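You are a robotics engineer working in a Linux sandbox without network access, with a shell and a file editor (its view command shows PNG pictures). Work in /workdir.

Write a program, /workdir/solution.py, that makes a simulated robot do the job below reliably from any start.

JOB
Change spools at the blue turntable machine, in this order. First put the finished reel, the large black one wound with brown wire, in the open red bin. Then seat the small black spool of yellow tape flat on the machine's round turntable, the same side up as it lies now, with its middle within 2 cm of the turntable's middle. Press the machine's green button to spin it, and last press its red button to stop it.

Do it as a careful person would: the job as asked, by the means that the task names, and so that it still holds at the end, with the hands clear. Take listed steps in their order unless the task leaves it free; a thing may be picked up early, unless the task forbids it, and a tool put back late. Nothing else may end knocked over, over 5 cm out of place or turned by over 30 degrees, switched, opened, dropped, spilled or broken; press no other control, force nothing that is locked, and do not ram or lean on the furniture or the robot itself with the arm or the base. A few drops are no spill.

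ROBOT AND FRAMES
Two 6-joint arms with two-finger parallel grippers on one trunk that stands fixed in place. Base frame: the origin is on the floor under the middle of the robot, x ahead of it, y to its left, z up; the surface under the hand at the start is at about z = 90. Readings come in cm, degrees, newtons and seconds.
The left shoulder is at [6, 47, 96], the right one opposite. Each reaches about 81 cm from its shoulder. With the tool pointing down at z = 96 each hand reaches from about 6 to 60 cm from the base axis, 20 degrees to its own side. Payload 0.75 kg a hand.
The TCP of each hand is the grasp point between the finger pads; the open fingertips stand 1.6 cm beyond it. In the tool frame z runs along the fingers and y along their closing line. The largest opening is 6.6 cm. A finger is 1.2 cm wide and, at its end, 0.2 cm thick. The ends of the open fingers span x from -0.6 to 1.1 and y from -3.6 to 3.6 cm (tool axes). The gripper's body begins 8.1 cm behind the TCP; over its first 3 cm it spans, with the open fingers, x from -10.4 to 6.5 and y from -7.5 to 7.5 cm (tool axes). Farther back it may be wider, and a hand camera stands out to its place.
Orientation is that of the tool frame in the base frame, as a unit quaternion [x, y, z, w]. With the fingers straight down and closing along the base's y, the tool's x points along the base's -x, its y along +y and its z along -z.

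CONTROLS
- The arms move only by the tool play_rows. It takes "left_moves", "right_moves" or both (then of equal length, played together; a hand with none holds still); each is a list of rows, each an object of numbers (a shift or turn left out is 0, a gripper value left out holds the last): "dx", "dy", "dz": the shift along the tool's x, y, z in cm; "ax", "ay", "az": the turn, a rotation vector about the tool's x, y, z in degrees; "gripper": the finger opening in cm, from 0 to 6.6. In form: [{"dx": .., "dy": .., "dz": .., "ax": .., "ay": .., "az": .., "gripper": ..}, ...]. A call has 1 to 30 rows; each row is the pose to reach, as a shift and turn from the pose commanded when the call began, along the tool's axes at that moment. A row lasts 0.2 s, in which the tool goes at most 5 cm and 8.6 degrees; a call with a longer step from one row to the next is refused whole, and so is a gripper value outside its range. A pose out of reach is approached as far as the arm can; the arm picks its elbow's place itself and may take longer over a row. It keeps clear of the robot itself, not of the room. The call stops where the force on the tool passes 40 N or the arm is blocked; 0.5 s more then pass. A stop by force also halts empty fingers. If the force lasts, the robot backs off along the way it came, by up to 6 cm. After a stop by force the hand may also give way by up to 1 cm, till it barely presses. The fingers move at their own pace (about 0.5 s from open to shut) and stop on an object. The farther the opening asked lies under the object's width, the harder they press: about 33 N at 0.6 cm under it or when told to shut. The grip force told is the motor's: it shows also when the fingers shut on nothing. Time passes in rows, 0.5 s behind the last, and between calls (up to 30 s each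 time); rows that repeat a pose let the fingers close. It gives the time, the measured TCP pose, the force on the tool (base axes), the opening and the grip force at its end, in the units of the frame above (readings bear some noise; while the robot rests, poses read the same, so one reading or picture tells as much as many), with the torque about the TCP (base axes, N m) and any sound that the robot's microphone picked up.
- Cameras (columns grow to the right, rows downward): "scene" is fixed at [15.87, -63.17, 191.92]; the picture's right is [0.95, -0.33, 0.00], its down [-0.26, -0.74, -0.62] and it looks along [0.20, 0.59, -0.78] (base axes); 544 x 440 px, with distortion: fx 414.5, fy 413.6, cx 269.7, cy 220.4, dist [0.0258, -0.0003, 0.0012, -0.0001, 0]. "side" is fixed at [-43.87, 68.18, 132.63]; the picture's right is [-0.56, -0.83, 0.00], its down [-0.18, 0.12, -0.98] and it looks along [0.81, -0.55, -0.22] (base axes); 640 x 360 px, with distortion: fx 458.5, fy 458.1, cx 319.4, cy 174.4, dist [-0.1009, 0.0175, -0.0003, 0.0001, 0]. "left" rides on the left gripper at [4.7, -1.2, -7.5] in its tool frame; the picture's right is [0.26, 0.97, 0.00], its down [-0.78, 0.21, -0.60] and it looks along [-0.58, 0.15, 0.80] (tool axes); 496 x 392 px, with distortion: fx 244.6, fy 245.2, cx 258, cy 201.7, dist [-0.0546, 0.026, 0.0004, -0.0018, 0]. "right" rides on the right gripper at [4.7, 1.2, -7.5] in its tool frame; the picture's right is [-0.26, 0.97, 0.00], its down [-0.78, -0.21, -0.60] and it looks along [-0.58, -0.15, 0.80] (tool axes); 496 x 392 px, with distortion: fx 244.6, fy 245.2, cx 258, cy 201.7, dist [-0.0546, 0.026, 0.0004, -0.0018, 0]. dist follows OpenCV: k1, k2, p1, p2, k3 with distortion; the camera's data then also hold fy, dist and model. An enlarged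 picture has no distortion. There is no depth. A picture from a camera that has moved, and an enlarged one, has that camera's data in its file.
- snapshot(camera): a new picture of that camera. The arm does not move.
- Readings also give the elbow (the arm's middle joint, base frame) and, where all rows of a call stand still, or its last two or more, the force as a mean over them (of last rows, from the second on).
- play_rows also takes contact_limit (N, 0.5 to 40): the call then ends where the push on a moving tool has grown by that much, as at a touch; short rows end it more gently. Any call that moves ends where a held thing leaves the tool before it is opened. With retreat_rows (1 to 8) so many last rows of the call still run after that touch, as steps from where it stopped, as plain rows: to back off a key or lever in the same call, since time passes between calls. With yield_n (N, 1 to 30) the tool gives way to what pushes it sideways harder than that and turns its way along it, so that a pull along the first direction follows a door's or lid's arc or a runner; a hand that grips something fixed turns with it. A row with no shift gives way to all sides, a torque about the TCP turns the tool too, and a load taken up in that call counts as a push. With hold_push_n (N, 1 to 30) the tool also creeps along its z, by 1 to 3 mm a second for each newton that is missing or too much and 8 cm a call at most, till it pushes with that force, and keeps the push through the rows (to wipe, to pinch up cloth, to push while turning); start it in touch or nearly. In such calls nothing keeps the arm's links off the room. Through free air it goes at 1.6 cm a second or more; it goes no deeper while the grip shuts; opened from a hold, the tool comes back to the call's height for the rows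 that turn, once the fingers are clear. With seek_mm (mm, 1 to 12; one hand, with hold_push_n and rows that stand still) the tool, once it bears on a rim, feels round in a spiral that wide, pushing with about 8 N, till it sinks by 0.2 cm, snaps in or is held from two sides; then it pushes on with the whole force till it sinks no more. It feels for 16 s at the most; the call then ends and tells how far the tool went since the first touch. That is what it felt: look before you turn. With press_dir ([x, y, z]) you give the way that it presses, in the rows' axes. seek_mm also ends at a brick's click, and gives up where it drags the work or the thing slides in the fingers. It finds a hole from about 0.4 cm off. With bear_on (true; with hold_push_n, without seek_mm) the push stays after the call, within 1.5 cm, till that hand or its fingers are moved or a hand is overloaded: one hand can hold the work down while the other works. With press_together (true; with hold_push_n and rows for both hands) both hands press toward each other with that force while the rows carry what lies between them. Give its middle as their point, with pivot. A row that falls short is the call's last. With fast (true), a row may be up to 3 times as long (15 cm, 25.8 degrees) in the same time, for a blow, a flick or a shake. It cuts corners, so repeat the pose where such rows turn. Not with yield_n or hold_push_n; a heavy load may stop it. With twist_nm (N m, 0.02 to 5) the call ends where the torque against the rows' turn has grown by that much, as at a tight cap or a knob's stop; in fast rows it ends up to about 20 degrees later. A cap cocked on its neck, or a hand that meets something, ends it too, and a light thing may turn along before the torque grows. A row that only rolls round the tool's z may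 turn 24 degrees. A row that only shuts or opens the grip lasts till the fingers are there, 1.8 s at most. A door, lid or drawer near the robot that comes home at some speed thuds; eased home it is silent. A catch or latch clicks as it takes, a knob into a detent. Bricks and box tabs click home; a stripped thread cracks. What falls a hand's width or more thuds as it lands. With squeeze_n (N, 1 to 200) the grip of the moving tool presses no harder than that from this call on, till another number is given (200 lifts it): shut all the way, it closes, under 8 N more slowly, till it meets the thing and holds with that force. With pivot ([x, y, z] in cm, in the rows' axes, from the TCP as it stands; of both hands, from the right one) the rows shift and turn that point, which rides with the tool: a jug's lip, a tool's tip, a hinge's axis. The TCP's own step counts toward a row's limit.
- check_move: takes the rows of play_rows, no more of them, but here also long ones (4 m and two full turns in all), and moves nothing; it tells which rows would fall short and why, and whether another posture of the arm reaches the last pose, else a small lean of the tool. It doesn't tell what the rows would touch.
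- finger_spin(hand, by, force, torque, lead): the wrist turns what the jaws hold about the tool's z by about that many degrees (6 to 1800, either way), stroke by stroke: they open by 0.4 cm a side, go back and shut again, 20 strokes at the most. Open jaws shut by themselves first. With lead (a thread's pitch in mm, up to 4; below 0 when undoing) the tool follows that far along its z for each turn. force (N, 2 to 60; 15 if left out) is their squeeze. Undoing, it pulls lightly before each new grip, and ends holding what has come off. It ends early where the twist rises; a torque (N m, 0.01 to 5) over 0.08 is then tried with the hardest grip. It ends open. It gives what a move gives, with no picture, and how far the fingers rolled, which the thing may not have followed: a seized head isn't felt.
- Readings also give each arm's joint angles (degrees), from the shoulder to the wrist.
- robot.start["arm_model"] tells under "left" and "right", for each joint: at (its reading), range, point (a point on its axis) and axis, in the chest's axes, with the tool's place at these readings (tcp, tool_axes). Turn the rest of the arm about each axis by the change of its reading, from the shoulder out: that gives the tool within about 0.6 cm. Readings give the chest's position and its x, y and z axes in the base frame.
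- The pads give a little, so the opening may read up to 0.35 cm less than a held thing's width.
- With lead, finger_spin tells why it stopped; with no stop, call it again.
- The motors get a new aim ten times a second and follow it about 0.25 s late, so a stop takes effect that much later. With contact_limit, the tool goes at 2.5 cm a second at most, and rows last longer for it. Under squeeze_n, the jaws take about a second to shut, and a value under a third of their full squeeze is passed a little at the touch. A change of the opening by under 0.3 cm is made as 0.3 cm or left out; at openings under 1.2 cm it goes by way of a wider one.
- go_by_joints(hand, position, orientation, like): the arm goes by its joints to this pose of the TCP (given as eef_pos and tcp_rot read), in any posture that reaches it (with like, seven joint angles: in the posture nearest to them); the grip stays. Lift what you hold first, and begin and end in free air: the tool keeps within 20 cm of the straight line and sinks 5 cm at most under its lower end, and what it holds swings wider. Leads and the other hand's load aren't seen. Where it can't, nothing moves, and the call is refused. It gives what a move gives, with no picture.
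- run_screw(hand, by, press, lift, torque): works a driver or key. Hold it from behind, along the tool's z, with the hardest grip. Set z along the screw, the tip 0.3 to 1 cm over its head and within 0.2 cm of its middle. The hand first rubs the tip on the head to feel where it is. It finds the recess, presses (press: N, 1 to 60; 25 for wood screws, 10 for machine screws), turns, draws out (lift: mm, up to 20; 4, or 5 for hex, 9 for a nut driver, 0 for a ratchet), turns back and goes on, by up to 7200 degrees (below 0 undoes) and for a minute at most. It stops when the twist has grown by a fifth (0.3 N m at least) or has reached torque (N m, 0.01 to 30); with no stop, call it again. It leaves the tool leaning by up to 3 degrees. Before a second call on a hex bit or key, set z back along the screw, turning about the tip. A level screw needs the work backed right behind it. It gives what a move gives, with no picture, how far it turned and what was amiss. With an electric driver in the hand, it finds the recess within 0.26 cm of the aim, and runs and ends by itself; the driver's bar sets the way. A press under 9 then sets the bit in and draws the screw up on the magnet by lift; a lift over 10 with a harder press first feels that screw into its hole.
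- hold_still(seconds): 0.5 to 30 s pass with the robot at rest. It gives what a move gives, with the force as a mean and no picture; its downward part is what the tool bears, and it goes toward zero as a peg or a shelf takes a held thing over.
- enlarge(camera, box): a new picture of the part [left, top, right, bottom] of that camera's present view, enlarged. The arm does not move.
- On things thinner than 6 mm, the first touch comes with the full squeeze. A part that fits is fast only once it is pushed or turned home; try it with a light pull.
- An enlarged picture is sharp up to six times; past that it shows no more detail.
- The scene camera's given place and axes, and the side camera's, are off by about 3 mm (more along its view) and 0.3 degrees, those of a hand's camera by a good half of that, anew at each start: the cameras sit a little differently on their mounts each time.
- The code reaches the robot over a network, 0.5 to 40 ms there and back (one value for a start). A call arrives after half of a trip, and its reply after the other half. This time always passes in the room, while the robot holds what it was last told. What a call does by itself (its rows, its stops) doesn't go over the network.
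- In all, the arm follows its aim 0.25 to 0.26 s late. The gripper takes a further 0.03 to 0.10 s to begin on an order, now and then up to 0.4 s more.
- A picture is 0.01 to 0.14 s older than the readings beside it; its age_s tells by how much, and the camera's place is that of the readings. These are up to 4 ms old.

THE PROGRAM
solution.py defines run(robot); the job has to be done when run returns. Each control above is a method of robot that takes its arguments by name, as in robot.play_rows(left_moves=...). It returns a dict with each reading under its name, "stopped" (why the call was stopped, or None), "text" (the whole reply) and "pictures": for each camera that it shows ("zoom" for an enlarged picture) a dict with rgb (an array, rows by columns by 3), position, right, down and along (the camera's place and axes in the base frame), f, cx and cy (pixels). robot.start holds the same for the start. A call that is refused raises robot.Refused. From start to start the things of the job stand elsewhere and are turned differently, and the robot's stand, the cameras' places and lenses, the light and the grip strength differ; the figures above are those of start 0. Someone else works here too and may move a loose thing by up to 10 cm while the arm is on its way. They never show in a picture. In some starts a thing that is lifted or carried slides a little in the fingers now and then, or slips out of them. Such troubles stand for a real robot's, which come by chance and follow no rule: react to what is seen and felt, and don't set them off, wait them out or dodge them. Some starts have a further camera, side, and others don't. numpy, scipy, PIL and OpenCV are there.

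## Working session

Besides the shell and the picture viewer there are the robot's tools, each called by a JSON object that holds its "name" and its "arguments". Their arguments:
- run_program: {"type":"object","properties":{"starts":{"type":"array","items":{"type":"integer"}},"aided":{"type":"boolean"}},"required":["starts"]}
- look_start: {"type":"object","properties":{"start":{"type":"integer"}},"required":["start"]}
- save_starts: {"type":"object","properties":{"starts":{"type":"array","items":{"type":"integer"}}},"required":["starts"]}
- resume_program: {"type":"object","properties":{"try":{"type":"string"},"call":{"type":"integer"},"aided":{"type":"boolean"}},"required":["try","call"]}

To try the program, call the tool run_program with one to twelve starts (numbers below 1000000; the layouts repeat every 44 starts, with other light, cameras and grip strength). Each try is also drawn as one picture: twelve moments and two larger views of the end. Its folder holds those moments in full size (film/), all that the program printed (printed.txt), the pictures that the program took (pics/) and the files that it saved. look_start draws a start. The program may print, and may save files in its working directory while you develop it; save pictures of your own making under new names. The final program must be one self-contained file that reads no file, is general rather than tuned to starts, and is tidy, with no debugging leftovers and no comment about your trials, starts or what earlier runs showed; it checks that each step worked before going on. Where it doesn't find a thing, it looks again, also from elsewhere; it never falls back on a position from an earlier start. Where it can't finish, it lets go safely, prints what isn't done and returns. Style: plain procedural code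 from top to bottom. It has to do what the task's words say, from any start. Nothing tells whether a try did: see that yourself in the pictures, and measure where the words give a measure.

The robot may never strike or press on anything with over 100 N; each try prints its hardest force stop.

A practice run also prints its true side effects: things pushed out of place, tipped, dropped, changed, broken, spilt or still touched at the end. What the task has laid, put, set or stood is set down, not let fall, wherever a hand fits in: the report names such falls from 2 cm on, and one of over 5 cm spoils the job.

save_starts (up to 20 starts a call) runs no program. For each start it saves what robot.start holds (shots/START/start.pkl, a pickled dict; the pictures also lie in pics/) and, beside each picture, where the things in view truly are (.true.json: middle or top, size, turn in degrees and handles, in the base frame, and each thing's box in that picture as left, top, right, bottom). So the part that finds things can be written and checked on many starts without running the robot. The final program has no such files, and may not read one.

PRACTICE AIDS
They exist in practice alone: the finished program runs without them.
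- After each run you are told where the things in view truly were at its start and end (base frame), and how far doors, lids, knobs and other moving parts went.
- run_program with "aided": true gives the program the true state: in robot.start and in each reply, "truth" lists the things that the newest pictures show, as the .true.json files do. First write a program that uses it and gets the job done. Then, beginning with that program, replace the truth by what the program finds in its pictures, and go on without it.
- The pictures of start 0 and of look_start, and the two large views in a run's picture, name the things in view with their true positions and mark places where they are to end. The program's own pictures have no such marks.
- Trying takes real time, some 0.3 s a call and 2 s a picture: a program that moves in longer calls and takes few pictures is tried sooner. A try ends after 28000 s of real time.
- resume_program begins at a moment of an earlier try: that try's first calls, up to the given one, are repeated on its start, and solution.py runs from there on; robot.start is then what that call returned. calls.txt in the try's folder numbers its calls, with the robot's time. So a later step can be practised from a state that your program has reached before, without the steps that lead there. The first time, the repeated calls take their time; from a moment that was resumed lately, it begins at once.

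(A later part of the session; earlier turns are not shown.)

```bash
cd /workdir; cat dev/p4_stub.py; cat dev/p5_job.py
```

```text
def at_rest(pos, rot):
    """The pose with the thing set square on its face, its rims or its floor."""
    axis = rot.apply(UP)
    if abs(axis[2]) < 0.7:
        return pos, yawed(bearing(axis)) * QUARTER
    return pos, yawed(bearing(rot.apply([1, 0, 0])))


def scene_view(arms, world, middle, reach, camera="scene"):
    whole = make_view(arms[0]["robot"].start["pictures"][camera])
    pixels = project(whole, middle + block(*[(-reach, reach)] * 2, (-3, 3)))
    box = np.clip([pixels.min(0), pixels.max(0)], 0, np.array(whole["hidden"].shape[::-1]) - 1).ravel()
    view = make_view(arms[0]["robot"].enlarge(camera=camera, box=box.astype(int).tolist())["pictures"]["zoom"])
    for arm in arms:
        for middle, radius in zip(*arm_balls(arm, arm["joints"], arm["opening"])):
            size = (radius + 1.5) * view["f"] / max(np.linalg.norm(middle - view["eye"]), 10)
            cv2.circle(view["hidden"], np.clip(project(view, middle), -2e4, 2e4).astype(int).tolist(), int(size), 1, -1)
        if arm["holds"]:
            hide(view, [(1.3 * SHAPES[arm["holds"]]["hull"], MARKED)], *thing_for(arm))
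    return view


def measure(arm, world, name):
    view = hand_view(arm)
    pos, rot = world[name]
    standing = abs(rot.apply(UP)[2]) < 0.7
    pos, rot, support = fit_shape(view, SHAPES[name], pos, rot, 1.0, [3, 3, 6 if standing or name == "bin" else 0], (30, 20, 10, 5, 3))
    fix = Rotation.from_rotvec(np.cross(rot.apply(UP), at_rest(pos, rot)[1].apply(UP)))
    DEBUG("  seen", name, pos, round(bearing(rot.apply(UP if standing else [1, 0, 0]))), "lean", (fix * arm["lean"]).as_rotvec(degrees=True), round(support, 2))
    if support < 0.6:
        raise Trouble(f"the {name} is not where it was")
    arm["lean"] = fix * arm["lean"]
    world[name] = at_rest(arm["pos"] + fix.apply(pos - arm["pos"]), fix * rot)


def true_world(robot, world):
    T = {t["name"]: t for t in robot.snapshot(camera="scene")["truth"]}
    for name, key in (("reel", "welding wire reel"), ("tape", "label tape"), ("bin", "finished parts bin")):
        if key in T:
            t = T[key]; pos = np.array(t["centre"])
            if name == "reel" and pos[2] > 94.3:
                if "reel" not in world or abs(world["reel"][1].apply(UP)[2]) > 0.7: print("standing unknown", t)
                world[name] = pos, world["reel"][1]
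            else:
                world[name] = pos, yawed(np.float64(t["yaw"] + 90)) if name == "bin" else LEVEL
    world["machine"] = np.array(T["wheel balancer table top"]["top"]), LEVEL
    DEBUG("TRUE", {n: (p.tolist(), T.get(k, {}).get("yaw"), T.get(k, {}).get("tilt")) for (n, k) in (("reel", "welding wire reel"), ("tape", "label tape"), ("bin", "finished parts bin")) for p in [world[n][0]] if n in world})


# ---------------------------------------------------------------- taking things
# A grip is told by the load that it gives: the thing's place and turn in the tool frame.
def tool_for(pos, rot, load):
    turn = rot * load[1].inv()
    return pos - turn.apply(load[0]), turn


def thing_for(arm):
    return arm["pos"] + true_rot(arm).apply(arm["load"][0]), true_rot(arm) * arm["load"][1]


def nth(loads, index):
    return loads[0][index], loads[1][int(index)]


def grip_cost(arm, world, name, pos, rot, loads, opening, back):
    """How awkward each grip is on a thing at this pose, and with the hand drawn back from there."""
    place, turn = tool_for(pos, rot, loads)
    obstacles = solids(world, name)
    return np.maximum(awkwardness(arm, place, turn, opening, obstacles, margin=0.5),
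                      awkwardness(arm, place - turn.apply([0, 0, back]) + 2 * UP, turn, opening, obstacles))


def line_up(arm, world, name, load, offset, within, opening):
    """Steers the hand by its camera till it stands at an offset from its grip on a thing."""
    for look in range(7):
        pos, rot = tool_for(*world[name], load)
        if look and miss(arm, pos + offset) < within:
            return
        if awkwardness(arm, pos + offset, rot, opening, solids(world, name)) > 25:
            break
        if miss(arm, pos + offset) > 5:
            travel(arm, world, pos + offset, rot, grip=opening)
        move(arm, pos + offset, rot, within=0.7 * within)
        measure(arm, world, name)
    raise Trouble(f"the hand could not line up with the {name}")


def see_load(arm, world):
    """Measures how the held thing sits in the fingers."""
    pos, rot, support = fit_shape(hand_view(arm), SHAPES[arm["holds"]], *thing_for(arm), 0.6, 4, (20, 10, 5, 3))
    if support > 0.6:
        arm["load"] = true_rot(arm).inv().apply(pos - arm["pos"]), true_rot(arm).inv() * rot
    DEBUG("  load", arm["load"][0], arm["load"][1].apply(UP), round(support, 2))


def pick(arm, world, name, load, opening, width, offsets):
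    """Comes in by way of the offsets, shuts the fingers on a thing of that width and lifts it 2 cm."""
    away = -tool_for(*world[name], load)[1].apply(UP)
    line_up(arm, world, name, load, offsets[0] + 4 * away, 1.5, opening)
    line_up(arm, world, name, load, offsets[0], 0.2, opening)
    pos, rot = tool_for(*world[name], load)
    for offset in offsets[1:] + [0]:
        move(arm, pos + offset, rot, 0.5, within=0.25, tries=2)
        if miss(arm, pos + offset) > 0.6:
            raise Trouble(f"the fingers did not get round the {name}")
    PEEK(arm, world[name][0], "in")
    set_grip(arm, 0)
    if abs(arm["opening"] - width) > 0.7:
        raise Trouble(f"the fingers missed the {name}")
    arm["holds"], arm["load"], arm["came_from"] = name, load, world[name]
    move(arm, arm["pos"] + 2 * UP, rot)
    see_load(arm, world)
    PEEK(arm, world[name][0], "up")


def let_go(arm, world, back, step=0.7):
    """Opens the fingers and draws them straight back."""
    name, arm["holds"] = arm["holds"], None
    if name:
        world[name] = at_rest(*thing_for(arm))
    pos, rot = arm["pos"], true_rot(arm)
    set_grip(arm, OPEN)
    move(arm, pos - rot.apply([0, 0, back]), rot, step)


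# ---------------------------------------------------------------- the reel
# The reel is wider than the fingers open and than the bin is inside, but less thick than either:
# it is taken by the wall of its hub, stood on its rims, and taken again across its faces.
def wall_grips():
    """Grips on the lying reel with one finger in the hub; gives them with their tilts."""
    heading, tilt, side = choices(np.arange(-180, 180, 15), (0, 20, 35, 45), (1, -1))
    turn = tool_turn(heading, tilt)
    tip = np.outer(1.6 + 0.014 * tilt, UP) + (0.02 * tilt - 0.08)[:, None] * toward(heading)
    return ([0.35, 0, 1.6] + np.outer(side, [0, 2.9, 0]) - turn.inv().apply(tip), turn.inv()), tilt


def face_grips():
    """Grips across the standing reel's faces, from above or from aslant; gives them with their tilts."""
    heading, tilt = choices((90, -90), (0, 15, 30, 45))
    turn = QUARTER.inv() * tool_turn(heading, tilt)
    return (np.tile([0.35, 0, 4.4], (len(tilt), 1)), turn.inv()), tilt


def tipping(arm, spots, yaws, shares):
    """Tool poses that tip the held reel up, outer finger on top, on its way to each spot."""
    pos, rot = thing_for(arm)
    outer = unit(true_rot(arm).apply([0, -arm["load"][0][1], 0]) * [1, 1, 0])
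    yaws, share = choices(yaws, shares)
    tipped = np.radians(84) * share
    middles = pos + (np.repeat(spots, len(shares), 0) - pos) * share[:, None]
    middles[:, 2] = BENCH + 2 + 5 * np.sin(tipped) + 3 * np.cos(tipped)
    turns = yawed(yaws * share) * Rotation.from_rotvec(np.outer(tipped, np.cross(outer, UP))) * rot
    return tool_for(middles, turns, arm["load"])


def free_spots(world, name):
    """Places on the front of the bench, and a cost for each that has other things near."""
    x, y = choices(np.arange(-26, 0, 3), np.arange(-90, -30, 3))
    spots = world["machine"][0] + world["machine"][1].apply(np.c_[x, y, 0 * x + BENCH - PLATE])
    others = [(pos * [1, 1, 0] + 200 * UP, rot, size) for pos, rot, size in solids(world, name)]
    return spots, 6 * ramp(gap_to(spots * [1, 1, 0] + 200 * UP, others), 14, 6) ** 2


def plan_tipping(arm, world, next_arm):
    """The spot and yaw at which the held reel is best stood up, for this arm and the next."""
    spots, crowding = free_spots(world, "reel")
    crowding += 8 * ramp(np.linalg.norm((spots - next_arm["shoulder"])[:, :2], axis=1), 46, 56)
    crowding += 0.05 * np.linalg.norm(spots - world["reel"][0], axis=1)
    index, yaws = choices(np.argsort(crowding)[:60], np.arange(-180, 181, 15))
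    spots, crowding = spots[index.astype(int)], crowding[index.astype(int)]
    pos, rot = tipping(arm, spots, yaws, np.linspace(0.1, 1, 10))
    cost = awkwardness(arm, pos, rot, 4, solids(world, "reel"), load_points("reel", arm["load"]))
    jumps = np.abs(np.diff(joints_for(arm, pos, rot)[0].reshape(len(yaws), -1, 6), axis=1)).max((1, 2))
    pos, rot = pos[9::10] - 2 * UP, rot[9::10]
    drawn = pos - rot.apply([0, 0, 5])
    cost = np.maximum(cost.reshape(len(yaws), -1).max(1), awkwardness(arm, drawn, rot, OPEN, solids(world, "reel")[:], margin=1) - 3)
    lift = np.abs(joints_for(arm, drawn, rot)[0] - joints_for(arm, pos, rot)[0])[:, 1]
    total = cost + jumps / 15 + crowding + lift / 5
    best = np.argmin(total)
    DEBUG("tipping", spots[best], yaws[best], "cost %.1f jump %.1f crowd %.1f lift %.1f" % (cost[best], jumps[best], crowding[best], lift[best]))
    if total[best] > 25:
        raise Trouble("there is no room to stand the reel up")
    return spots[best:best + 1], yaws[best:best + 1]


def stand_reel_up(arms, world):
    loads, tilts = wall_grips()
    costs = np.array([grip_cost(arm, world, "reel", *world["reel"], loads, 5.6, 6) + tilts / 15 for arm in arms])
    which, best = np.unravel_index(np.argmin(costs + [[2], [0]]), costs.shape)
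    arm, load = arms[which], nth(loads, best)
    DEBUG("wall grip", arm["side"], tilts[best], costs[which, best], load[0])
    if costs[which, best] > 25:
        raise Trouble("the reel is out of reach")
    pick(arm, world, "reel", load, 5.6, 3.95, [-2.4 * load[1].inv().apply(UP)])

    pos, rot = tipping(arm, *plan_tipping(arm, world, arms[1]), np.linspace(0, 1, 25)[1:])
    if follow(arm, joints_for(arm, pos, arm["lean"].inv() * rot)[0]):
        raise Trouble("the hand met something")
    see_load(arm, world)
    lower_to_touch(arm, thing_for(arm)[0][2] - BENCH - 5.3)
    PEEK(arm, arm["pos"], "down")

    # The hub's finger comes out level and in short steps, or it would drag the reel along.
    arm["holds"], world["reel"] = None, at_rest(*thing_for(arm))
    pos, rot = arm["pos"], true_rot(arm)
    out = -unit(rot.apply(UP) * [1, 1, 0])
    for back, sink in ((0.5, 0.0), (1.2, 0.2), (2.0, 0.3), (4.5, 0.0)):
        move(arm, pos + back * out - sink * UP, rot, 0.3, grip=OPEN)
        PEEK(arm, arm["pos"], "out")
    world["reel"] = world["reel"][0] + 0.5 * world["reel"][1].apply(UP), world["reel"][1]
    measure(arm, world, "reel")


def plan_binning(arm, world):
    """The grip on the standing reel, and the reel's pose in the bin, told in the bin's frame."""
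    loads, tilts = face_grips()
    picking = grip_cost(arm, world, "reel", *world["reel"], loads, OPEN, 6) + tilts / 20
    heading, tilt, lean, along = choices((0, 180), np.arange(-45, 46, 15), np.arange(-21, 22, 7), (-1.5, 0, 1.5))
    leaned = yawed(heading) * Rotation.from_rotvec(np.outer(lean, [1, 0, 0]), degrees=True)
    middles = np.c_[along, 0 * along, 1.6 + 0.035 * np.abs(lean)] + leaned.apply([0, 0, 0.5]) * [1, 1, 0]
    pos, rot = world["bin"]
    place, turn = tool_for(pos + rot.apply(middles), rot * leaned * tool_turn(0 * tilt, tilt), (loads[0][0], LEVEL))
    raised = place + (rot * leaned).apply([0, 0, 8.5])
    placing = np.maximum(*(awkwardness(arm, at, turn, OPEN, solids(world, "reel"), margin=1) for at in (place, raised)))
    placing += np.abs(tilt) / 20 + np.abs(lean) / 7 + np.abs(along) / 3
    best = np.argmin(placing)
    DEBUG("binning", heading[best], tilt[best], lean[best], along[best], "%.1f" % placing[best], picking)
    if max(picking.min(), placing[best]) > 25:
        raise Trouble("the reel or the bin is out of reach")
    bin_load = turn[int(best)].inv().apply(pos - place[best]), turn[int(best)].inv() * rot
    return nth(loads, np.argmin(picking)), bin_load, (rot * leaned[int(best)]).apply(UP)


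def put_reel_in_bin(arms, world):
    arm = arms[1]
    load, bin_load, up = plan_binning(arm, world)
    line_up(arm, world, "bin", bin_load, 9.5 * up, 0.6, OPEN)
    lean_at_bin, before = arm["lean"], scene_view(arms, world, world["bin"][0], 18)
    pick(arm, world, "reel", load, OPEN, 5.9, [-2.9 * tool_for(*world["reel"], load)[1].apply(UP)])

    arm["lean"] = lean_at_bin
    pos, rot = tool_for(*world["bin"], bin_load)
    travel(arm, world, pos + 9.5 * up, rot)
    see_load(arm, world)
    pos = pos + rot.apply(load[0] - arm["load"][0])
    move(arm, pos + 9.5 * up, rot, within=0.3)
    after = scene_view(arms, world, world["bin"][0], 18)
    seen = (before["hidden"] | after["hidden"]) == 0
    reds = colour(before, "red")[seen], colour(after, "red")[seen]
    DEBUG("bin change", np.abs(reds[0] - reds[1]).sum() / (np.maximum(*reds).sum() + 500), np.maximum(*reds).sum())
    if np.abs(reds[0] - reds[1]).sum() > 0.25 * (np.maximum(*reds).sum() + 500):
        raise Trouble("the bin has been moved")
    if lower_to_touch(arm, 9.5, -up) < 8:
        raise Trouble("the reel did not go into the bin")
    PEEK(arm, world["bin"][0], "bin")
    let_go(arm, world, 6)
    PEEK(arm, world["bin"][0], "bin")
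    arm["robot"].snapshot(camera="right")  # DEBUG


# ---------------------------------------------------------------- the tape
def tape_grips():
    """Grips across the lying spool; gives them with their tilts."""
    heading, tilt = choices(np.arange(-180, 180, 10), (20, 30, 40, 46, 52, 58))
    turn = tool_turn(heading, tilt)
    return ([0.35, 0, 1.6] + turn.inv().apply(0.3 * UP - 0.6 * np.tan(np.radians(tilt))[:, None] * toward(heading)),
            turn.inv()), tilt


def plan_shift(arm, world, goal):
    """The cost of carrying the tape to a goal, the grip for it and the yaw that the tape gets."""
    loads, tilts = tape_grips()
    picking, placing = (grip_cost(arm, world, "tape", pos, LEVEL, loads, OPEN, 5) for pos in (world["tape"][0], goal))
    costs = picking[:, None] + placing + np.abs(tilts - 30) / 15 + 1000 * (tilts[:, None] != tilts)
    first, last = np.unravel_index(np.argmin(costs), costs.shape)
    DEBUG("shift", arm["side"], tilts[first], picking[first], placing[last])
    return costs[first, last], nth(loads, first), loads[1][int(last)].inv() * loads[1][int(first)]


def shift_tape(arm, world, goal):
    """Carries the tape to a goal that is told in the same view as its present place."""
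    _, load, yaw = plan_shift(arm, world, goal)
    seen_at = world["tape"][0]
    ahead = unit(load[1].inv().apply(UP) * [1, 1, 0])
    pick(arm, world, "tape", load, OPEN, 6.1, [3 * UP - 2.6 * ahead, -2.6 * ahead])
    shift = (world["tape"][0] - seen_at) * [1, 1, 0]
    goal = goal + shift * (np.linalg.norm(shift) < 4)
    DEBUG("offset", shift)
    pos, rot = tool_for(goal, yaw, load)
    travel(arm, world, pos + 2.5 * UP, rot)
    see_load(arm, world)
    move(arm, goal + 2 * UP - rot.apply(arm["load"][0]), rot, within=0.25)
    lower_to_touch(arm, 2)
    PEEK(arm, goal, "down")
    let_go(arm, world, 5)
    PEEK(arm, goal, "free")
```

```bash
cd /workdir; cat dev/e9.py; cat dev/pdbg.py; cat dev/common.py; cat dev/mock.py; cat dev/mp.py
```

```text
def recover(arms, world):
    for arm in arms:
        if arm["holds"]:
            pos, rot = tool_for(*arm["came_from"], arm["load"])
            travel(arm, world, pos + 2 * UP, rot); lower_to_touch(arm, 2)
        if arm["pos"][2] < 108: let_go(arm, world, 4)
        park(arm, world)
def run(robot):
    arms = [make_arm(robot, side) for side in ("left", "right")]
    world = {}
    for arm in arms:
        check_mount(arm, robot.start["pictures"][arm["side"]]); renew_aim(arm)
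    for arm in arms: park(arm, {})
    true_world(robot, world)
    def area(): scene_view(arms, world, world["machine"][0] + [-10, -58, -8], 32)
    area()
    for k in range(4):
        try:
            if world["reel"][0][2] < 94: stand_reel_up(arms, world)
            elif np.linalg.norm((world["reel"][0] - world["bin"][0])[:2]) > 5: put_reel_in_bin(arms, world)
            else: break
            for arm in arms: park(arm, world)
        except Trouble as t:
            print("trouble", t); DEBUG("TROUBLE", t); recover(arms, world)
        true_world(robot, world); area()
    goal = world["machine"][0] + 1.4 * UP
    for k in range(3):
        try:
            if np.linalg.norm((world["tape"][0] - goal)[:2]) < 1: break
            shift_tape(arms[0], world, goal); park(arms[0], world)
        except Trouble as t:
            print("trouble", t); DEBUG("TROUBLE", t); recover(arms, world)
        true_world(robot, world); scene_view(arms, world, goal, 25)
    arm = arms[0]
    for name in ("green", "red"):
        at = world["machine"][0] + BUTTONS[name]
        H, T = choices(np.arange(-40, 41, 10), (40, 45, 50, 55)); R = tool_turn(H, T)
        c = awkwardness(arm, at - [3, 0, 0] - R.apply([.35, 0, 1.6]), R, OPEN, solids(world)) + abs(H) / 20 + abs(T - 50) / 10
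        b = int(np.argmin(c)); R = R[b]; P = at - R.apply([.35, 0, 1.6]); DEBUG("button", H[b], T[b], c[b])
        travel(arm, world, P - [5, 0, 0], R, grip=OPEN); move(arm, P - [5, 0, 0], R, within=.2); robot.snapshot(camera="left")
        move(arm, P - [2, 0, 0], R, within=.2); robot.snapshot(camera="left"); set_grip(arm, 0); PEEK(arm, at)
        follow(arm, line(arm, P + [3, 0, 0], R, .25), contact_limit=16); DEBUG("pressed", arm["pos"] - P, arm["reply"]["left_ft_force"], arm["reply"]["text"][-200:]); PEEK(arm, at)
        move(arm, P - [5, 0, 0], R, grip=OPEN)
        for k in range(3):
            r = robot.snapshot(camera="left"); r = robot.snapshot(camera="scene"); DEBUG([(t["name"], t.get("now")) for t in r["truth"] if "now" in t]); DEBUG(robot.hold_still(seconds=2)["text"][-150:])
    park(arm, world)


np.set_printoptions(precision=2, suppress=True, linewidth=200)
_log = open("log.txt", "w")
def DEBUG(*a):
    print(*a, file=_log, flush=True)
PEEKS = True
def PEEK(arm, at, label=""):
    robot = arm["robot"]
    if not PEEKS or 'truth' not in robot.start: return
    cam = 'side' if 'side' in robot.start['pictures'] else 'scene'
    v = make_view(robot.start['pictures'][cam]); u = project(v, at); w = 14 * v['f'] / np.linalg.norm(at - v['eye']); H, W = v['hidden'].shape
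    try: r = robot.enlarge(camera=cam, box=[int(max(u[0]-w, 0)), int(max(u[1]-w*.7, 0)), int(min(u[0]+w, W-1)), int(min(u[1]+w*.7, H-1))])
    except robot.Refused: r = robot.snapshot(camera='scene')
    DEBUG('   PEEK', label, *[(t['name'][:4], *t['centre'], t['yaw'], t['tilt']) for t in r['truth'] if t['name'] in ('welding wire reel', 'label tape', 'finished parts bin')])
import faulthandler as _fh, os as _os
_fh.dump_traceback_later(2400, exit=True, file=open(_os.devnull,'w'))
for _f in ('p1_see','p2_move','p3_plan','dbg'): exec(open(f'/workdir/dev/{_f}.py').read())
sys.path.insert(0,'/workdir/dev'); from lay import truth
DEBUG=lambda *a:None
class Fake: pass
def true_world(s):
    T=truth(s); g=lambda n:np.array(T[n]['centre'])
    return dict(reel=(g('welding wire reel'),LEVEL),tape=(g('label tape'),LEVEL),bin=(g('finished parts bin'),yawed(T['finished parts bin']['yaw']+90)),machine=(np.array(T['wheel balancer table top']['top']),LEVEL))
def fake(s):
    r=Fake(); r.start=pickle.load(open(f'/workdir/shots/{s}/start.pkl','rb')); return r
def masked(r,cam):
    v=make_view(r.start['pictures'][cam])
    for side in ('left','right'):
        a=make_arm(r,side)
        if side==cam: return hand_view(a,r.start['pictures'][cam])
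    for side in ('left','right'):
        a=make_arm(r,side); c,rad=arm_balls(a,a['joints'],6.6)
        for p,q in zip(c,rad):
            u=project(v,p); cv2.circle(v['hidden'],(int(u[0]),int(u[1])),int(1.1*q*v['f']/max(5,(p-v['eye'])@v['axes'][2])),1,-1)
    return v
import pickle,sys,time,os,json,glob
os.chdir('/tmp')
exec(open('/workdir/solution.py').read())
sys.path.insert(0,'/workdir/dev')
class Mock:
    class Refused(Exception): pass
    def __init__(s,n):
        s.start=pickle.load(open(f'/workdir/shots/{n}/start.pkl','rb')); s.r={k:v for k,v in s.start.items() if k!='pictures'}; s.n=0
        s.T={t['name']:t for f in glob.glob(f'/workdir/shots/{n}/pics/*.true.json') for t in json.load(open(f))['things']}
        s.width=6
    def snapshot(s,camera): return dict(pictures=s.start['pictures'],truth=list(s.T.values()))
    def enlarge(s,camera,box): return dict(pictures={'zoom':s.start['pictures'][camera]},truth=list(s.T.values()))
    def hold_still(s,seconds): return dict(s.r,stopped=None,text='')
    def go_by_joints(s,hand,position,orientation): return dict(s.r,stopped=None,text='')
    def play_rows(s,left_moves=None,right_moves=None,**k):
        s.n+=1
        for side,rows in (('left',left_moves),('right',right_moves)):
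            if not rows: continue
            assert 1<=len(rows)<=30
            p=np.array(s.r[side+'_eef_pos']); R=Rotation.from_quat(s.r[side+'_tcp_rot']); w=rows[-1]
            last=np.zeros(3),LEVEL
            for w in rows:
                cur=np.array([w['dx'],w['dy'],w['dz']]),Rotation.from_rotvec([w['ax'],w['ay'],w['az']],degrees=True)
                assert np.linalg.norm(cur[0]-last[0])<5 and np.degrees((last[1].inv()*cur[1]).magnitude())<8.6; last=cur
                if 'gripper' in w: s.r[side+'_gripper_width']=w['gripper'] or s.width
            s.r[side+'_eef_pos']=list(p+R.apply(cur[0])); s.r[side+'_tcp_rot']=list((R*cur[1]).as_quat())
        return dict(s.r,stopped=None,text='')
FIRST_LAG=np.zeros((2,6)); SAG=SAG*0
def measure(arm,world,name): pass
def see_load(arm,world): pass
_pick=pick
def pick(arm,world,name,load,opening,width,offsets):
    arm['robot'].width=width; _pick(arm,world,name,load,opening,width,offsets)
def lower_to_touch(arm,expected,way=-UP):
    move(arm,arm['pos']+expected*way,true_rot(arm)); return expected
_tw=true_world
def true_world(robot,world):
    if not world: _tw(robot,world)
for n in sys.argv[1:]:
    t=time.time(); m=Mock(int(n)); DEBUG('=====',n)
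    try: run(m)
    except Trouble as e: print('FATAL',e)
    print(n,'calls',m.n,'secs',round(time.time()-t,1))
import sys,numpy as np,cv2
# montage: out ncols scale files...
out=sys.argv[1]; nc=int(sys.argv[2]); sc=float(sys.argv[3]); fs=sys.argv[4:]
ims=[cv2.imread(f) for f in fs]
ims=[cv2.resize(i,None,fx=sc,fy=sc,interpolation=cv2.INTER_AREA if sc<1 else cv2.INTER_CUBIC) for i in ims]
H=max(i.shape[0] for i in ims); W=max(i.shape[1] for i in ims)
o=np.zeros((H*((len(ims)+nc-1)//nc),W*nc,3),np.uint8)
for k,(i,f) in enumerate(zip(ims,fs)):
    cv2.putText(i,f.split('/')[-1][:-4],(3,14),0,0.5,(0,255,255),1)
    o[k//nc*H:k//nc*H+i.shape[0],k%nc*W:k%nc*W+i.shape[1]]=i
cv2.imwrite(out,o)
```

```bash
cd /workdir; ls runs | tail -30; ls runs/016_start1; cat runs/016_start1/log.txt | cut -c1-220
```

```text
003_start0
004_start0
005_start0
006_start0
007_start0
008_start0
009_start0
010_start0
011_start0
012_start0
012_start22
012_start6
013_start0
013_start22
013_start6
013_start9
014_start0
015_start0
015_start22
015_start6
015_start9
016_start1
016_start10
016_start2
016_start9
calls.txt
film
film.png
log.txt
pics
printed.txt
solution.py
mount left [-0.05  0.25  0.31] 0.96
  renew left [ 0.    0.   -0.02] [ 0.    0.01 -0.06 -0.    0.04 -0.  ]
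mount right [-0.07 -0.23 -0.14] 0.94
  renew right [0. 0. 0.] [0. 0. 0. 0. 0. 0.]
  travel left [ 15.01  62.58 109.99] h 90.0 0.0 0.0 short 0.0 gap 7.2 [ 60. -22. 101.  -0. 101.   0.]
  renew left [-0.01  0.04 -0.03] [-0.09 -0.04 -0.03  0.    0.08 -0.09]
  travel right [ 15.01 -62.6  109.99] h 90.0 0.0 0.0 short 0.0 gap 7.2 [-60. -22. 101.   0. 101.  -0.]
  renew right [-0.05  0.   -0.05] [ 0.14  0.06 -0.14  0.    0.07  0.04]
TRUE {'reel': ([42.8, -13.9, 93.0], 132.0, 0), 'tape': ([38.2, 7.7, 91.4], -79.0, 0), 'bin': ([49.0, -32.7, 93.7], -11.0, 0)}
wall grip right 0.0 1.1781848119688092 [ 0.27 -2.9   3.2 ]
  travel right [ 40.15 -15.12 102.6 ] h 108.0 0.0 25.0 short 0.0 gap 4.9 [ 43.  33.  55.   0.  92. -77.]
  move right [ 40.15 -15.12 102.6 ] err [ 0.1   0.09 -0.11] [-0.1 -0.1  0.2] [-15.3, -14.4, -7.7] 53.8
  seen reel [ 42.75 -13.75  92.92] 0 lean [-0.16  0.2   0.  ] 1.0
  move right [ 40.07 -15.    98.51] err [-0.11 -0.03  0.04] [0.1 0.  0.3] [16.0, 14.1, 3.5] 51.9
  seen reel [ 42.73 -13.78  92.9 ] 0 lean [-0.08  0.06 -0.  ] 0.98
  move right [ 40.1  -14.99  96.1 ] err [-0.11  0.06 -0.1 ] [-0.   0.2  0.3] [2.3, 2.3, 6.7] 50.9
   PEEK in ('weld', 42.8, -13.9, 93.0, 132.0, 0) ('fini', 49.0, -32.7, 93.7, -11.0, 0) ('labe', 38.2, 7.7, 91.4, -79.0, 0)
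  grip 0 3.81 32.8 [ 40.   -14.97  95.89]
  move right [ 40.   -14.97  97.89] err [ 0.    0.   -0.47] [-0.4  0.6 -0.3] [1.4, 0.7, -11.1] 51.6
  load [ 0.23 -3.01  2.93] [ 0.    0.01 -1.  ] 0.99
   PEEK up ('weld', 42.8, -13.8, 94.5, 133.0, 0) ('fini', 49.0, -32.7, 93.7, -11.0, 0) ('labe', 38.2, 7.7, 91.4, -79.0, 0)
tipping [ 34. -23.  90.] -120.0 cost 2.1 jump 14.2 crowd 1.3 lift 0.6
  load [ 0.29 -2.94  3.03] [ 0.  0. -1.] 0.97
  move right [ 34.35 -25.8   99.81] err [ 0.06 -0.03 -0.1 ] [ 0.1  0.5 -0.2] [2.4, -1.3, 4.5] 28.9
  STOP stopped in row 8 (right hand): the force on the tool changed by as much as was asked; the commanded pose now l [-1.3, -0.4, -2.6]
  lower 3.9817888769856298 [ 0.17 -0.03 -1.82] [-1.3, -0.4, -2.6]
   PEEK down ('weld', 34.2, -23.2, 95.4, 2.0, 84) ('fini', 49.2, -32.7, 93.7, -11.0, 0) ('labe', 38.2, 7.7, 91.4, -79.0, 0)
  move right [ 34.52 -26.33  98.69] err [-0.09  0.09 -0.09] [-0.3 -0.1  0.4] [4.2, 3.4, -3.2] 28.7
   PEEK out ('weld', 34.2, -23.7, 94.9, 2.0, 89) ('fini', 49.1, -33.0, 93.7, -10.0, 0) ('labe', 38.2, 7.7, 91.4, -79.0, 0)
  move right [ 34.51 -27.03  98.49] err [-0.01 -0.05  0.21] [-0.2 -2.8  0.4] [1.1, 1.7, -0.7] 28.7
   PEEK out ('weld', 34.2, -23.7, 94.9, 2.0, 89) ('fini', 49.1, -33.4, 93.7, -10.0, 0) ('labe', 38.2, 7.7, 91.4, -79.0, 0)
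  move right [ 34.5  -27.83  98.39] err [ 0.02 -0.01  0.38] [ 0.1 -3.3  0.4] [-1.2, 1.6, 5.1] 28.7
   PEEK out ('weld', 34.2, -23.7, 94.9, 2.0, 89) ('fini', 49.1, -33.4, 93.7, -10.0, 0) ('labe', 38.2, 7.7, 91.4, -79.0, 0)
  move right [ 34.49 -30.33  98.69] err [ 0.39 -0.04  0.26] [-0.  -2.7 -0.1] [-7.9, 2.7, -1.0] 28.9
   PEEK out ('weld', 34.2, -23.7, 94.9, 2.0, 89) ('fini', 49.1, -33.4, 93.7, -10.0, 0) ('labe', 38.2, 7.7, 91.4, -79.0, 0)
  seen reel [ 34.41 -23.61  94.99] -89 lean [0.93 0.09 0.  ] 0.99
  travel right [ 15.01 -62.6  109.99] h 90.0 0.0 0.0 short 0.0 gap 0.7 [-60. -22. 101.   0. 101.  -0.]
  renew right [-0.03 -0.01  0.  ] [ 0.1   0.01 -0.01 -0.   -0.01 -0.05]
TRUE {'reel': ([34.2, -23.7, 94.9], 2.0, 89), 'tape': ([38.2, 7.7, 91.4], -79.0, 0), 'bin': ([49.1, -33.4, 93.7], -10.0, 0)}
binning 0.0 0.0 0.0 0.0 1.6 [ 0.15  0.99  1.89  2.84  0.57  1.77  8.34 52.33]
  travel right [ 49.16 -33.06 109.2 ] h 90.0 0.0 15.0 short 0.0 gap 6.7 [ 18.  32.  44.   0. 104. -62.]
  move right [ 49.16 -33.06 109.2 ] err [ 0.08 -0.08  0.01] [-0.1  0.2 -0.1] [1.0, -0.6, -7.8] 56.2
  seen bin [ 49.17 -33.47  93.71] 83 lean [-0.2  -0.44  0.  ] 1.0
  travel right [ 34.55 -23.69 106.2 ] h 90.0 0.0 0.0 short 0.0 gap 4.6 [39. 13. 76.  0. 91. 38.]
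  move right [ 34.55 -23.69 106.2 ] err [0.12 0.18 0.15] [ 0.3 -0.2 -0.2] [1.3, 1.9, -8.0] 47.7
  seen reel [ 34.2  -23.72  94.79] -86 lean [ 0.63 -0.38 -0.  ] 0.7
  move right [ 34.54 -23.53 102.09] err [ 0.02 -0.01 -0.49] [-0.8  0.6 -0.2] [1.2, 1.3, 6.1] 45.2
  move right [ 34.54 -23.53 102.09] err [-0.09  0.02 -0.13] [-0.2  0.   0.6] [12.4, 8.8, 2.4] 45.2
  seen reel [ 34.17 -23.59  94.88] -85 lean [-0.08 -0.44 -0.  ] 0.78
  move right [ 34.52 -23.65  99.28] err [-0.23  0.22 -0.16] [-0.3  0.5  0.3] [0.3, 1.6, 6.6] 43.6
   PEEK in ('weld', 34.2, -23.7, 94.9, 2.0, 89) ('fini', 49.1, -33.4, 93.7, -10.0, 0) ('labe', 38.2, 7.7, 91.4, -79.0, 0)
  grip 0 5.95 33.6 [ 34.31 -23.45  99.09]
  move right [ 34.31 -23.45 101.09] err [-0.15 -0.12 -0.21] [-0.4  0.8 -0.1] [1.9, 1.0, -11.9] 44.6
  load [ 0.13 -0.01  4.21] [ 0.01 -1.   -0.01] 0.61
   PEEK up ('weld', 34.0, -23.6, 96.8, 1.0, 89) ('fini', 49.1, -33.4, 93.7, -10.0, 0) ('labe', 38.2, 7.7, 91.4, -79.0, 0)
  travel right [ 49.33 -33.18 109.21] h 112.0 0.0 0.0 short 0.0 gap 1.5 [ 18.  33.  43.   0. 105. -65.]
  load [ 0.06 -0.08  4.28] [ 0.01 -1.   -0.01] 0.83
  move right [ 49.21 -33.46 109.09] err [ 0.1  -0.   -0.28] [-0.2  0.3 -0. ] [25.9, 9.4, 8.7] 56.1
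bin change 0.02107616 7399.6973
  move right [ 49.31 -33.46 108.11] err [-0.06 -0.02 -0.09] [0. 0. 0.] [26.0, 8.0, 9.3] 55.7
  lower 8.0 [-0.04 -0.03 -7.82] [20.5, 6.5, 3.5]
  STOP stopped in row 8 (right hand): the force on the tool changed by as much as was asked; the commanded pose now l [-3.3, -0.3, -3.5]
  lower 11.5 [ 0.01 -0.05 -9.28] [-3.3, -0.3, -3.5]
   PEEK bin ('weld', 49.3, -33.6, 95.4, 79.0, 90) ('fini', 49.1, -33.4, 93.7, -10.0, 0) ('labe', 38.2, 7.7, 91.4, -79.0, 0)
  grip 6.6 6.61 0.1 [ 49.11 -33.57  99.63]
  move right [ 49.32 -33.5  105.53] err [ 0.   -0.05  1.03] [-0.   0.   0.2] [-19.4, -7.7, -9.8] 54.1
   PEEK bin ('weld', 49.2, -34.2, 95.3, 79.0, 91) ('fini', 49.1, -33.4, 93.7, -10.0, 0) ('labe', 38.2, 7.7, 91.4, -79.0, 0)
  travel right [ 15.01 -62.6  109.99] h 108.0 15.0 0.0 short 0.0 gap 4.6 [-60. -22. 101.   0. 101.  -0.]
  renew right [-0.02  0.   -0.02] [ 0.06  0.03 -0.06 -0.    0.03  0.06]
TRUE {'reel': ([49.2, -34.2, 95.3], 79.0, 91), 'tape': ([38.2, 7.7, 91.4], -79.0, 0), 'bin': ([49.1, -33.4, 93.7], -10.0, 0)}
shift left 30.0 0.46663088397589186 2.6264370202513443
  travel left [33.52  6.88 99.12] h 108.0 0.0 0.0 short 0.0 gap 2.7 [-67.  31.  69.  30.  74. -84.]
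  move left [33.52  6.88 99.12] err [ 0.11  0.06 -0.37] [ 0.1 -0.   0.1] [5.7, -15.5, 0.3] 49.8
  seen tape [38.11  7.8  91.25] 0 lean [ 1.98 -0.86  0.  ] 0.96
  move left [35.51  7.58 95.61] err [ 0.08 -0.05 -0.11] [ 0.   0.3 -0. ] [1.8, -4.5, 6.7] 48.6
  seen tape [38.19  7.97 91.38] 0 lean [ 1.88 -1.08  0.  ] 0.97
  move left [35.49  7.48 92.65] err [-0.    0.03  0.44] [ 0.  -0.5 -0.3] [1.6, -7.0, 14.1] 47.8
  move left [35.49  7.48 92.65] err [0.02 0.03 0.44] [ 0.1 -0.5 -0.4] [-2.7, -5.5, 17.4] 47.8
  move left [38.05  7.93 92.65] err [-1.1  -1.15  0.61] [-1.4 -0.3 -1.6] [-16.8, 7.9, 10.6] 48.5
  move left [38.05  7.93 92.65] err [-0.79 -1.06 -0.19] [-0.3  0.3 -2. ] [-11.2, -1.4, 5.0] 48.5
TROUBLE the fingers did not get round the tape
  grip 6.6 6.61 0.0 [37.27  6.87 92.45]
  move left [35.3   6.61 95.94] err [-0.07  0.21 -0.4 ] [0.7 0.5 0.3] [-0.2, 1.5, -10.1] 49.2
  travel left [ 15.01  62.58 109.99] h 108.0 0.0 0.0 short 0.0 gap 1.1 [ 60. -22. 101.  -0. 101.   0.]
  renew left [-0.06 -0.04 -0.03] [-0.11  0.13 -0.14  0.    0.01 -0.11]
TRUE {'reel': ([49.2, -34.2, 95.3], 79.0, 91), 'tape': ([38.8, 7.0, 91.4], -82.0, 0), 'bin': ([49.1, -33.4, 93.7], -10.0, 0)}
shift left 30.0 0.4902359550819341 2.6264370202513443
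  travel left [34.12  6.18 99.12] h 108.0 0.0 7.0 short 0.0 gap 3.0 [-67.  33.  67.  30.  75. -83.]
  move left [34.12  6.18 99.12] err [ 0.07 -0.11 -0.16] [-0.4  0.  -0. ] [0.4, 0.8, -7.9] 50.6
  seen tape [38.68  7.12 91.25] 0 lean [ 1.9  -0.79  0.  ] 0.95
  move left [36.08  6.9  95.61] err [ 0.46  0.3  -0.21] [ 0.2 -0.3  0.6] [0.4, -5.2, 6.2] 49.5
  move left [36.08  6.9  95.61] err [-0.08 -0.06 -0.1 ] [-0.2 -0.1 -0.1] [8.6, -17.8, -0.9] 49.5
  seen tape [38.76  7.29 91.39] 0 lean [ 1.98 -0.99  0.  ] 0.96
  move left [36.07  6.82 92.66] err [ 0.25  0.14 -0.  ] [-0.  -0.1 -0.1] [1.7, -4.7, 6.2] 48.6
  move left [36.07  6.82 92.66] err [ 0.01  0.1  -0.16] [ 0.4  0.1 -0.1] [-5.7, 12.9, -0.1] 48.6
  move left [38.63  7.27 92.66] err [-0.43 -0.33 -0.15] [-0.3  0.2 -0.1] [-11.9, 13.7, -0.8] 49.3
  move left [38.63  7.27 92.66] err [-0.29 -0.32 -0.18] [-0.3  0.2 -0.2] [-9.5, 4.3, -0.5] 49.3
   PEEK in ('weld', 49.2, -34.2, 95.3, 79.0, 91) ('fini', 49.1, -33.4, 93.7, -10.0, 0) ('labe', 38.8, 7.0, 91.4, -83.0, 0)
  grip 0 6.3 33.3 [38.39  6.94 92.5 ]
  move left [38.39  6.94 94.5 ] err [ 0.    0.   -0.19] [ 0.2  0.  -0.2] [0.1, 1.8, -10.6] 50.0
  load [0.14 0.06 1.17] [-0.49 -0.01 -0.87] 0.88
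   PEEK up ('weld', 49.2, -34.2, 95.3, 79.0, 91) ('fini', 49.1, -33.4, 93.7, -10.0, 0) ('labe', 38.8, 6.9, 93.2, -83.0, 1)
offset [-0.02  0.29  0.  ]
  travel left [ 59.83  40.32 106.86] h 108.0 0.0 15.0 short 0.4 gap 1.5 [-6. 28. 59. -4. 63.  5.]
  load [ 0.14 -0.    1.18] [-0.49 -0.01 -0.87] 0.75
  move left [ 59.52  40.38 106.2 ] err [ 0.01  0.02 -0.38] [-0.   0.7  0.3] [24.1, -1.4, 6.2] 51.8
  move left [ 59.53  40.4  105.12] err [-0.11  0.    0.19] [ 0.1 -0.1  0.1] [24.8, -2.6, 5.8] 51.5
  STOP stopped in row 7 (left hand): the force on the tool changed by as much as was asked; the commanded pose now li [-14.8, 1.6, -6.5]
  lower 4 [-0.22 -0.1  -1.59] [-14.8, 1.6, -6.5]
   PEEK down ('weld', 49.2, -34.2, 95.3, 79.0, 91) ('fini', 49.1, -33.4, 93.7, -10.0, 0) ('labe', 59.7, 40.1, 103.1, -102.0, 1)
  grip 6.6 6.61 0.1 [ 59.25  40.27 104.43]
  move left [ 56.94  40.73 108.61] err [0.08 0.34 1.61] [-0.1 -0.4  0.1] [1.4, -1.1, -8.6] 51.4
   PEEK free ('weld', 49.2, -34.2, 95.3, 79.0, 91) ('fini', 49.1, -33.4, 93.7, -10.0, 0) ('labe', 59.7, 40.1, 103.1, -102.0, 0)
  travel left [ 15.01  62.58 109.99] h 90.0 15.0 0.0 short 0.0 gap 4.0 [ 60. -22. 101.  -0. 101.   0.]
  renew left [-0.01 -0.01 -0.02] [ 0.05 -0.03 -0.02 -0.06 -0.05  0.1 ]
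TRUE {'reel': ([49.2, -34.2, 95.3], 79.0, 91), 'tape': ([59.7, 40.1, 103.1], -102.0, 0), 'bin': ([49.1, -33.4, 93.7], -10.0, 0)}
button 0.0 50.0 0.6881094984450706
  travel left [24.7 26.4 96.3] h 108.0 0.0 7.0 short 0.0 gap 4.7 [ -81.   -7.  132.   59.   62. -114.]
  move left [24.7 26.4 96.3] err [-0.04 -0.08 -0.18] [-0.   0.3  0.1] [-3.2, 11.3, -3.1] 24.7
  move left [27.7 26.4 96.3] err [-0.08 -0.01 -0.1 ] [ 0.   0.1 -0.1] [-5.7, 10.7, -0.8] 25.3
  grip 0 0.0 25.4 [27.73 26.32 96.15]
   PEEK  ('weld', 49.2, -34.2, 95.3, 79.0, 91) ('fini', 49.1, -33.4, 93.7, -10.0, 0) ('labe', 59.7, 40.1, 103.1, -102.0, 0)
  STOP stopped in row 11 (left hand): the force on the tool changed by as much as was asked; the commanded pose now l [-2.6, 6.8, 1.6]
pressed [-0.04 -0.18 -0.2 ] [-2.6, 6.8, 1.6] .0], [-0.0001, 0.0, 1.0]]
heard: click
stopped in row 11 (left hand): the force on the tool changed by as much as was asked; the commanded pose now lies on the row's line, as far along as the tool got
   PEEK  ('weld', 49.2, -34.2, 95.3, 79.0, 91) ('fini', 49.1, -33.4, 93.7, -10.0, 0) ('labe', 60.3, 40.1, 103.1, 114.0, 0)
  move left [24.7 26.4 96.3] err [ 0.16 -0.16  0.03] [-1.3  0.4 -0.6] [4.2, -13.9, -2.3] 24.7
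[('wheel balancer start button', -0.0), ('wheel balancer stop button', -0.0), ('wheel balancer table', 609.6)]
0.0, 102.1, 1.2]
right_elbow: [0.3, -37.2, 124.4]
chest position: [0.01, -0.01, 95.99]
chest axes: [[1.0, 0.0, 0.0], [0.0, 1.0, 0.0], [0.0, 0.0, 1.0]]
[('wheel balancer start button', -0.0), ('wheel balancer stop button', -0.0), ('wheel balancer table', 1240.8)]
0.0, 102.1, 1.2]
right_elbow: [0.3, -37.2, 124.4]
chest position: [0.01, -0.01, 95.99]
chest axes: [[1.0, 0.0, 0.0], [0.0, 1.0, 0.0], [0.0, 0.0, 1.0]]
[('wheel balancer start button', -0.0), ('wheel balancer stop button', -0.0), ('wheel balancer table', 1869.6)]
0.0, 102.1, 1.2]
right_elbow: [0.3, -37.2, 124.4]
chest position: [0.01, -0.01, 95.99]
chest axes: [[1.0, 0.0, 0.0], [0.0, 1.0, 0.0], [0.0, 0.0, 1.0]]
button 0.0 50.0 0.6915298375741128
  travel left [24.7 21.6 96.3] h 90.0 0.0 0.0 short 0.0 gap 4.6 [ -82.    2.  123.   59.   63. -115.]
  move left [24.7 21.6 96.3] err [-0.09 -0.2   0.01] [-0.6  0.2 -0. ] [2.5, -0.6, -10.2] 28.8
  move left [24.7 21.6 96.3] err [0.14 0.06 0.1 ] [-0.3  0.1  0.5] [1.5, -11.9, -2.9] 28.8
  move left [27.7 21.6 96.3] err [ 0.   -0.09 -0.06] [-0.5 -0.1  0.2] [-6.0, 12.3, -0.8] 29.3
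  grip 0 0.0 25.8 [27.8  21.48 96.31]
   PEEK  ('weld', 49.2, -34.2, 95.3, 79.0, 91) ('fini', 49.1, -33.4, 93.7, -10.0, 0) ('labe', 60.3, 40.2, 103.1, 138.0, 0)
  STOP stopped in row 11 (left hand): the force on the tool changed by as much as was asked; the commanded pose now l [-1.7, 3.7, 1.0]
pressed [-0.01 -0.21  0.02] [-1.7, 3.7, 1.0] , [-0.0001, 0.0001, 1.0]]
heard: click
stopped in row 11 (left hand): the force on the tool changed by as much as was asked; the commanded pose now lies on the row's line, as far along as the tool got
   PEEK  ('weld', 49.2, -34.2, 95.3, 79.0, 91) ('fini', 49.1, -33.4, 93.7, -10.0, 0) ('labe', 60.3, 40.2, 103.1, 138.0, 0)
  move left [24.7 21.6 96.3] err [0.02 0.07 0.07] [-0.2 -0.2  0.2] [4.1, -13.5, -2.4] 28.8
[('wheel balancer start button', -0.0), ('wheel balancer stop button', -0.0), ('wheel balancer table', 2399.9)]
0.0, 102.1, 1.2]
right_elbow: [0.3, -37.2, 124.4]
chest position: [0.01, -0.01, 95.99]
chest axes: [[1.0, 0.0, 0.0], [0.0, 1.0, 0.0], [0.0, 0.0, 1.0]]
[('wheel balancer start button', -0.0), ('wheel balancer stop button', -0.0), ('wheel balancer table', 2399.9)]
0.0, 102.1, 1.2]
right_elbow: [0.3, -37.2, 124.4]
chest position: [0.01, -0.01, 95.99]
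chest axes: [[1.0, 0.0, 0.0], [0.0, 1.0, 0.0], [0.0, 0.0, 1.0]]
[('wheel balancer start button', -0.0), ('wheel balancer stop button', -0.0), ('wheel balancer table', 2399.9)]
0.0, 102.1, 1.2]
right_elbow: [0.3, -37.2, 124.4]
chest position: [0.01, -0.01, 95.99]
chest axes: [[1.0, 0.0, 0.0], [0.0, 1.0, 0.0], [0.0, 0.0, 1.0]]
  travel left [ 15.01  62.58 109.99] h 108.0 15.0 0.0 short 0.0 gap 4.7 [ 60. -22. 101.  -0. 101.   0.]
  renew left [ 0.    0.01 -0.01] [-0.13 -0.05  0.01  0.1  -0.02 -0.11]
```

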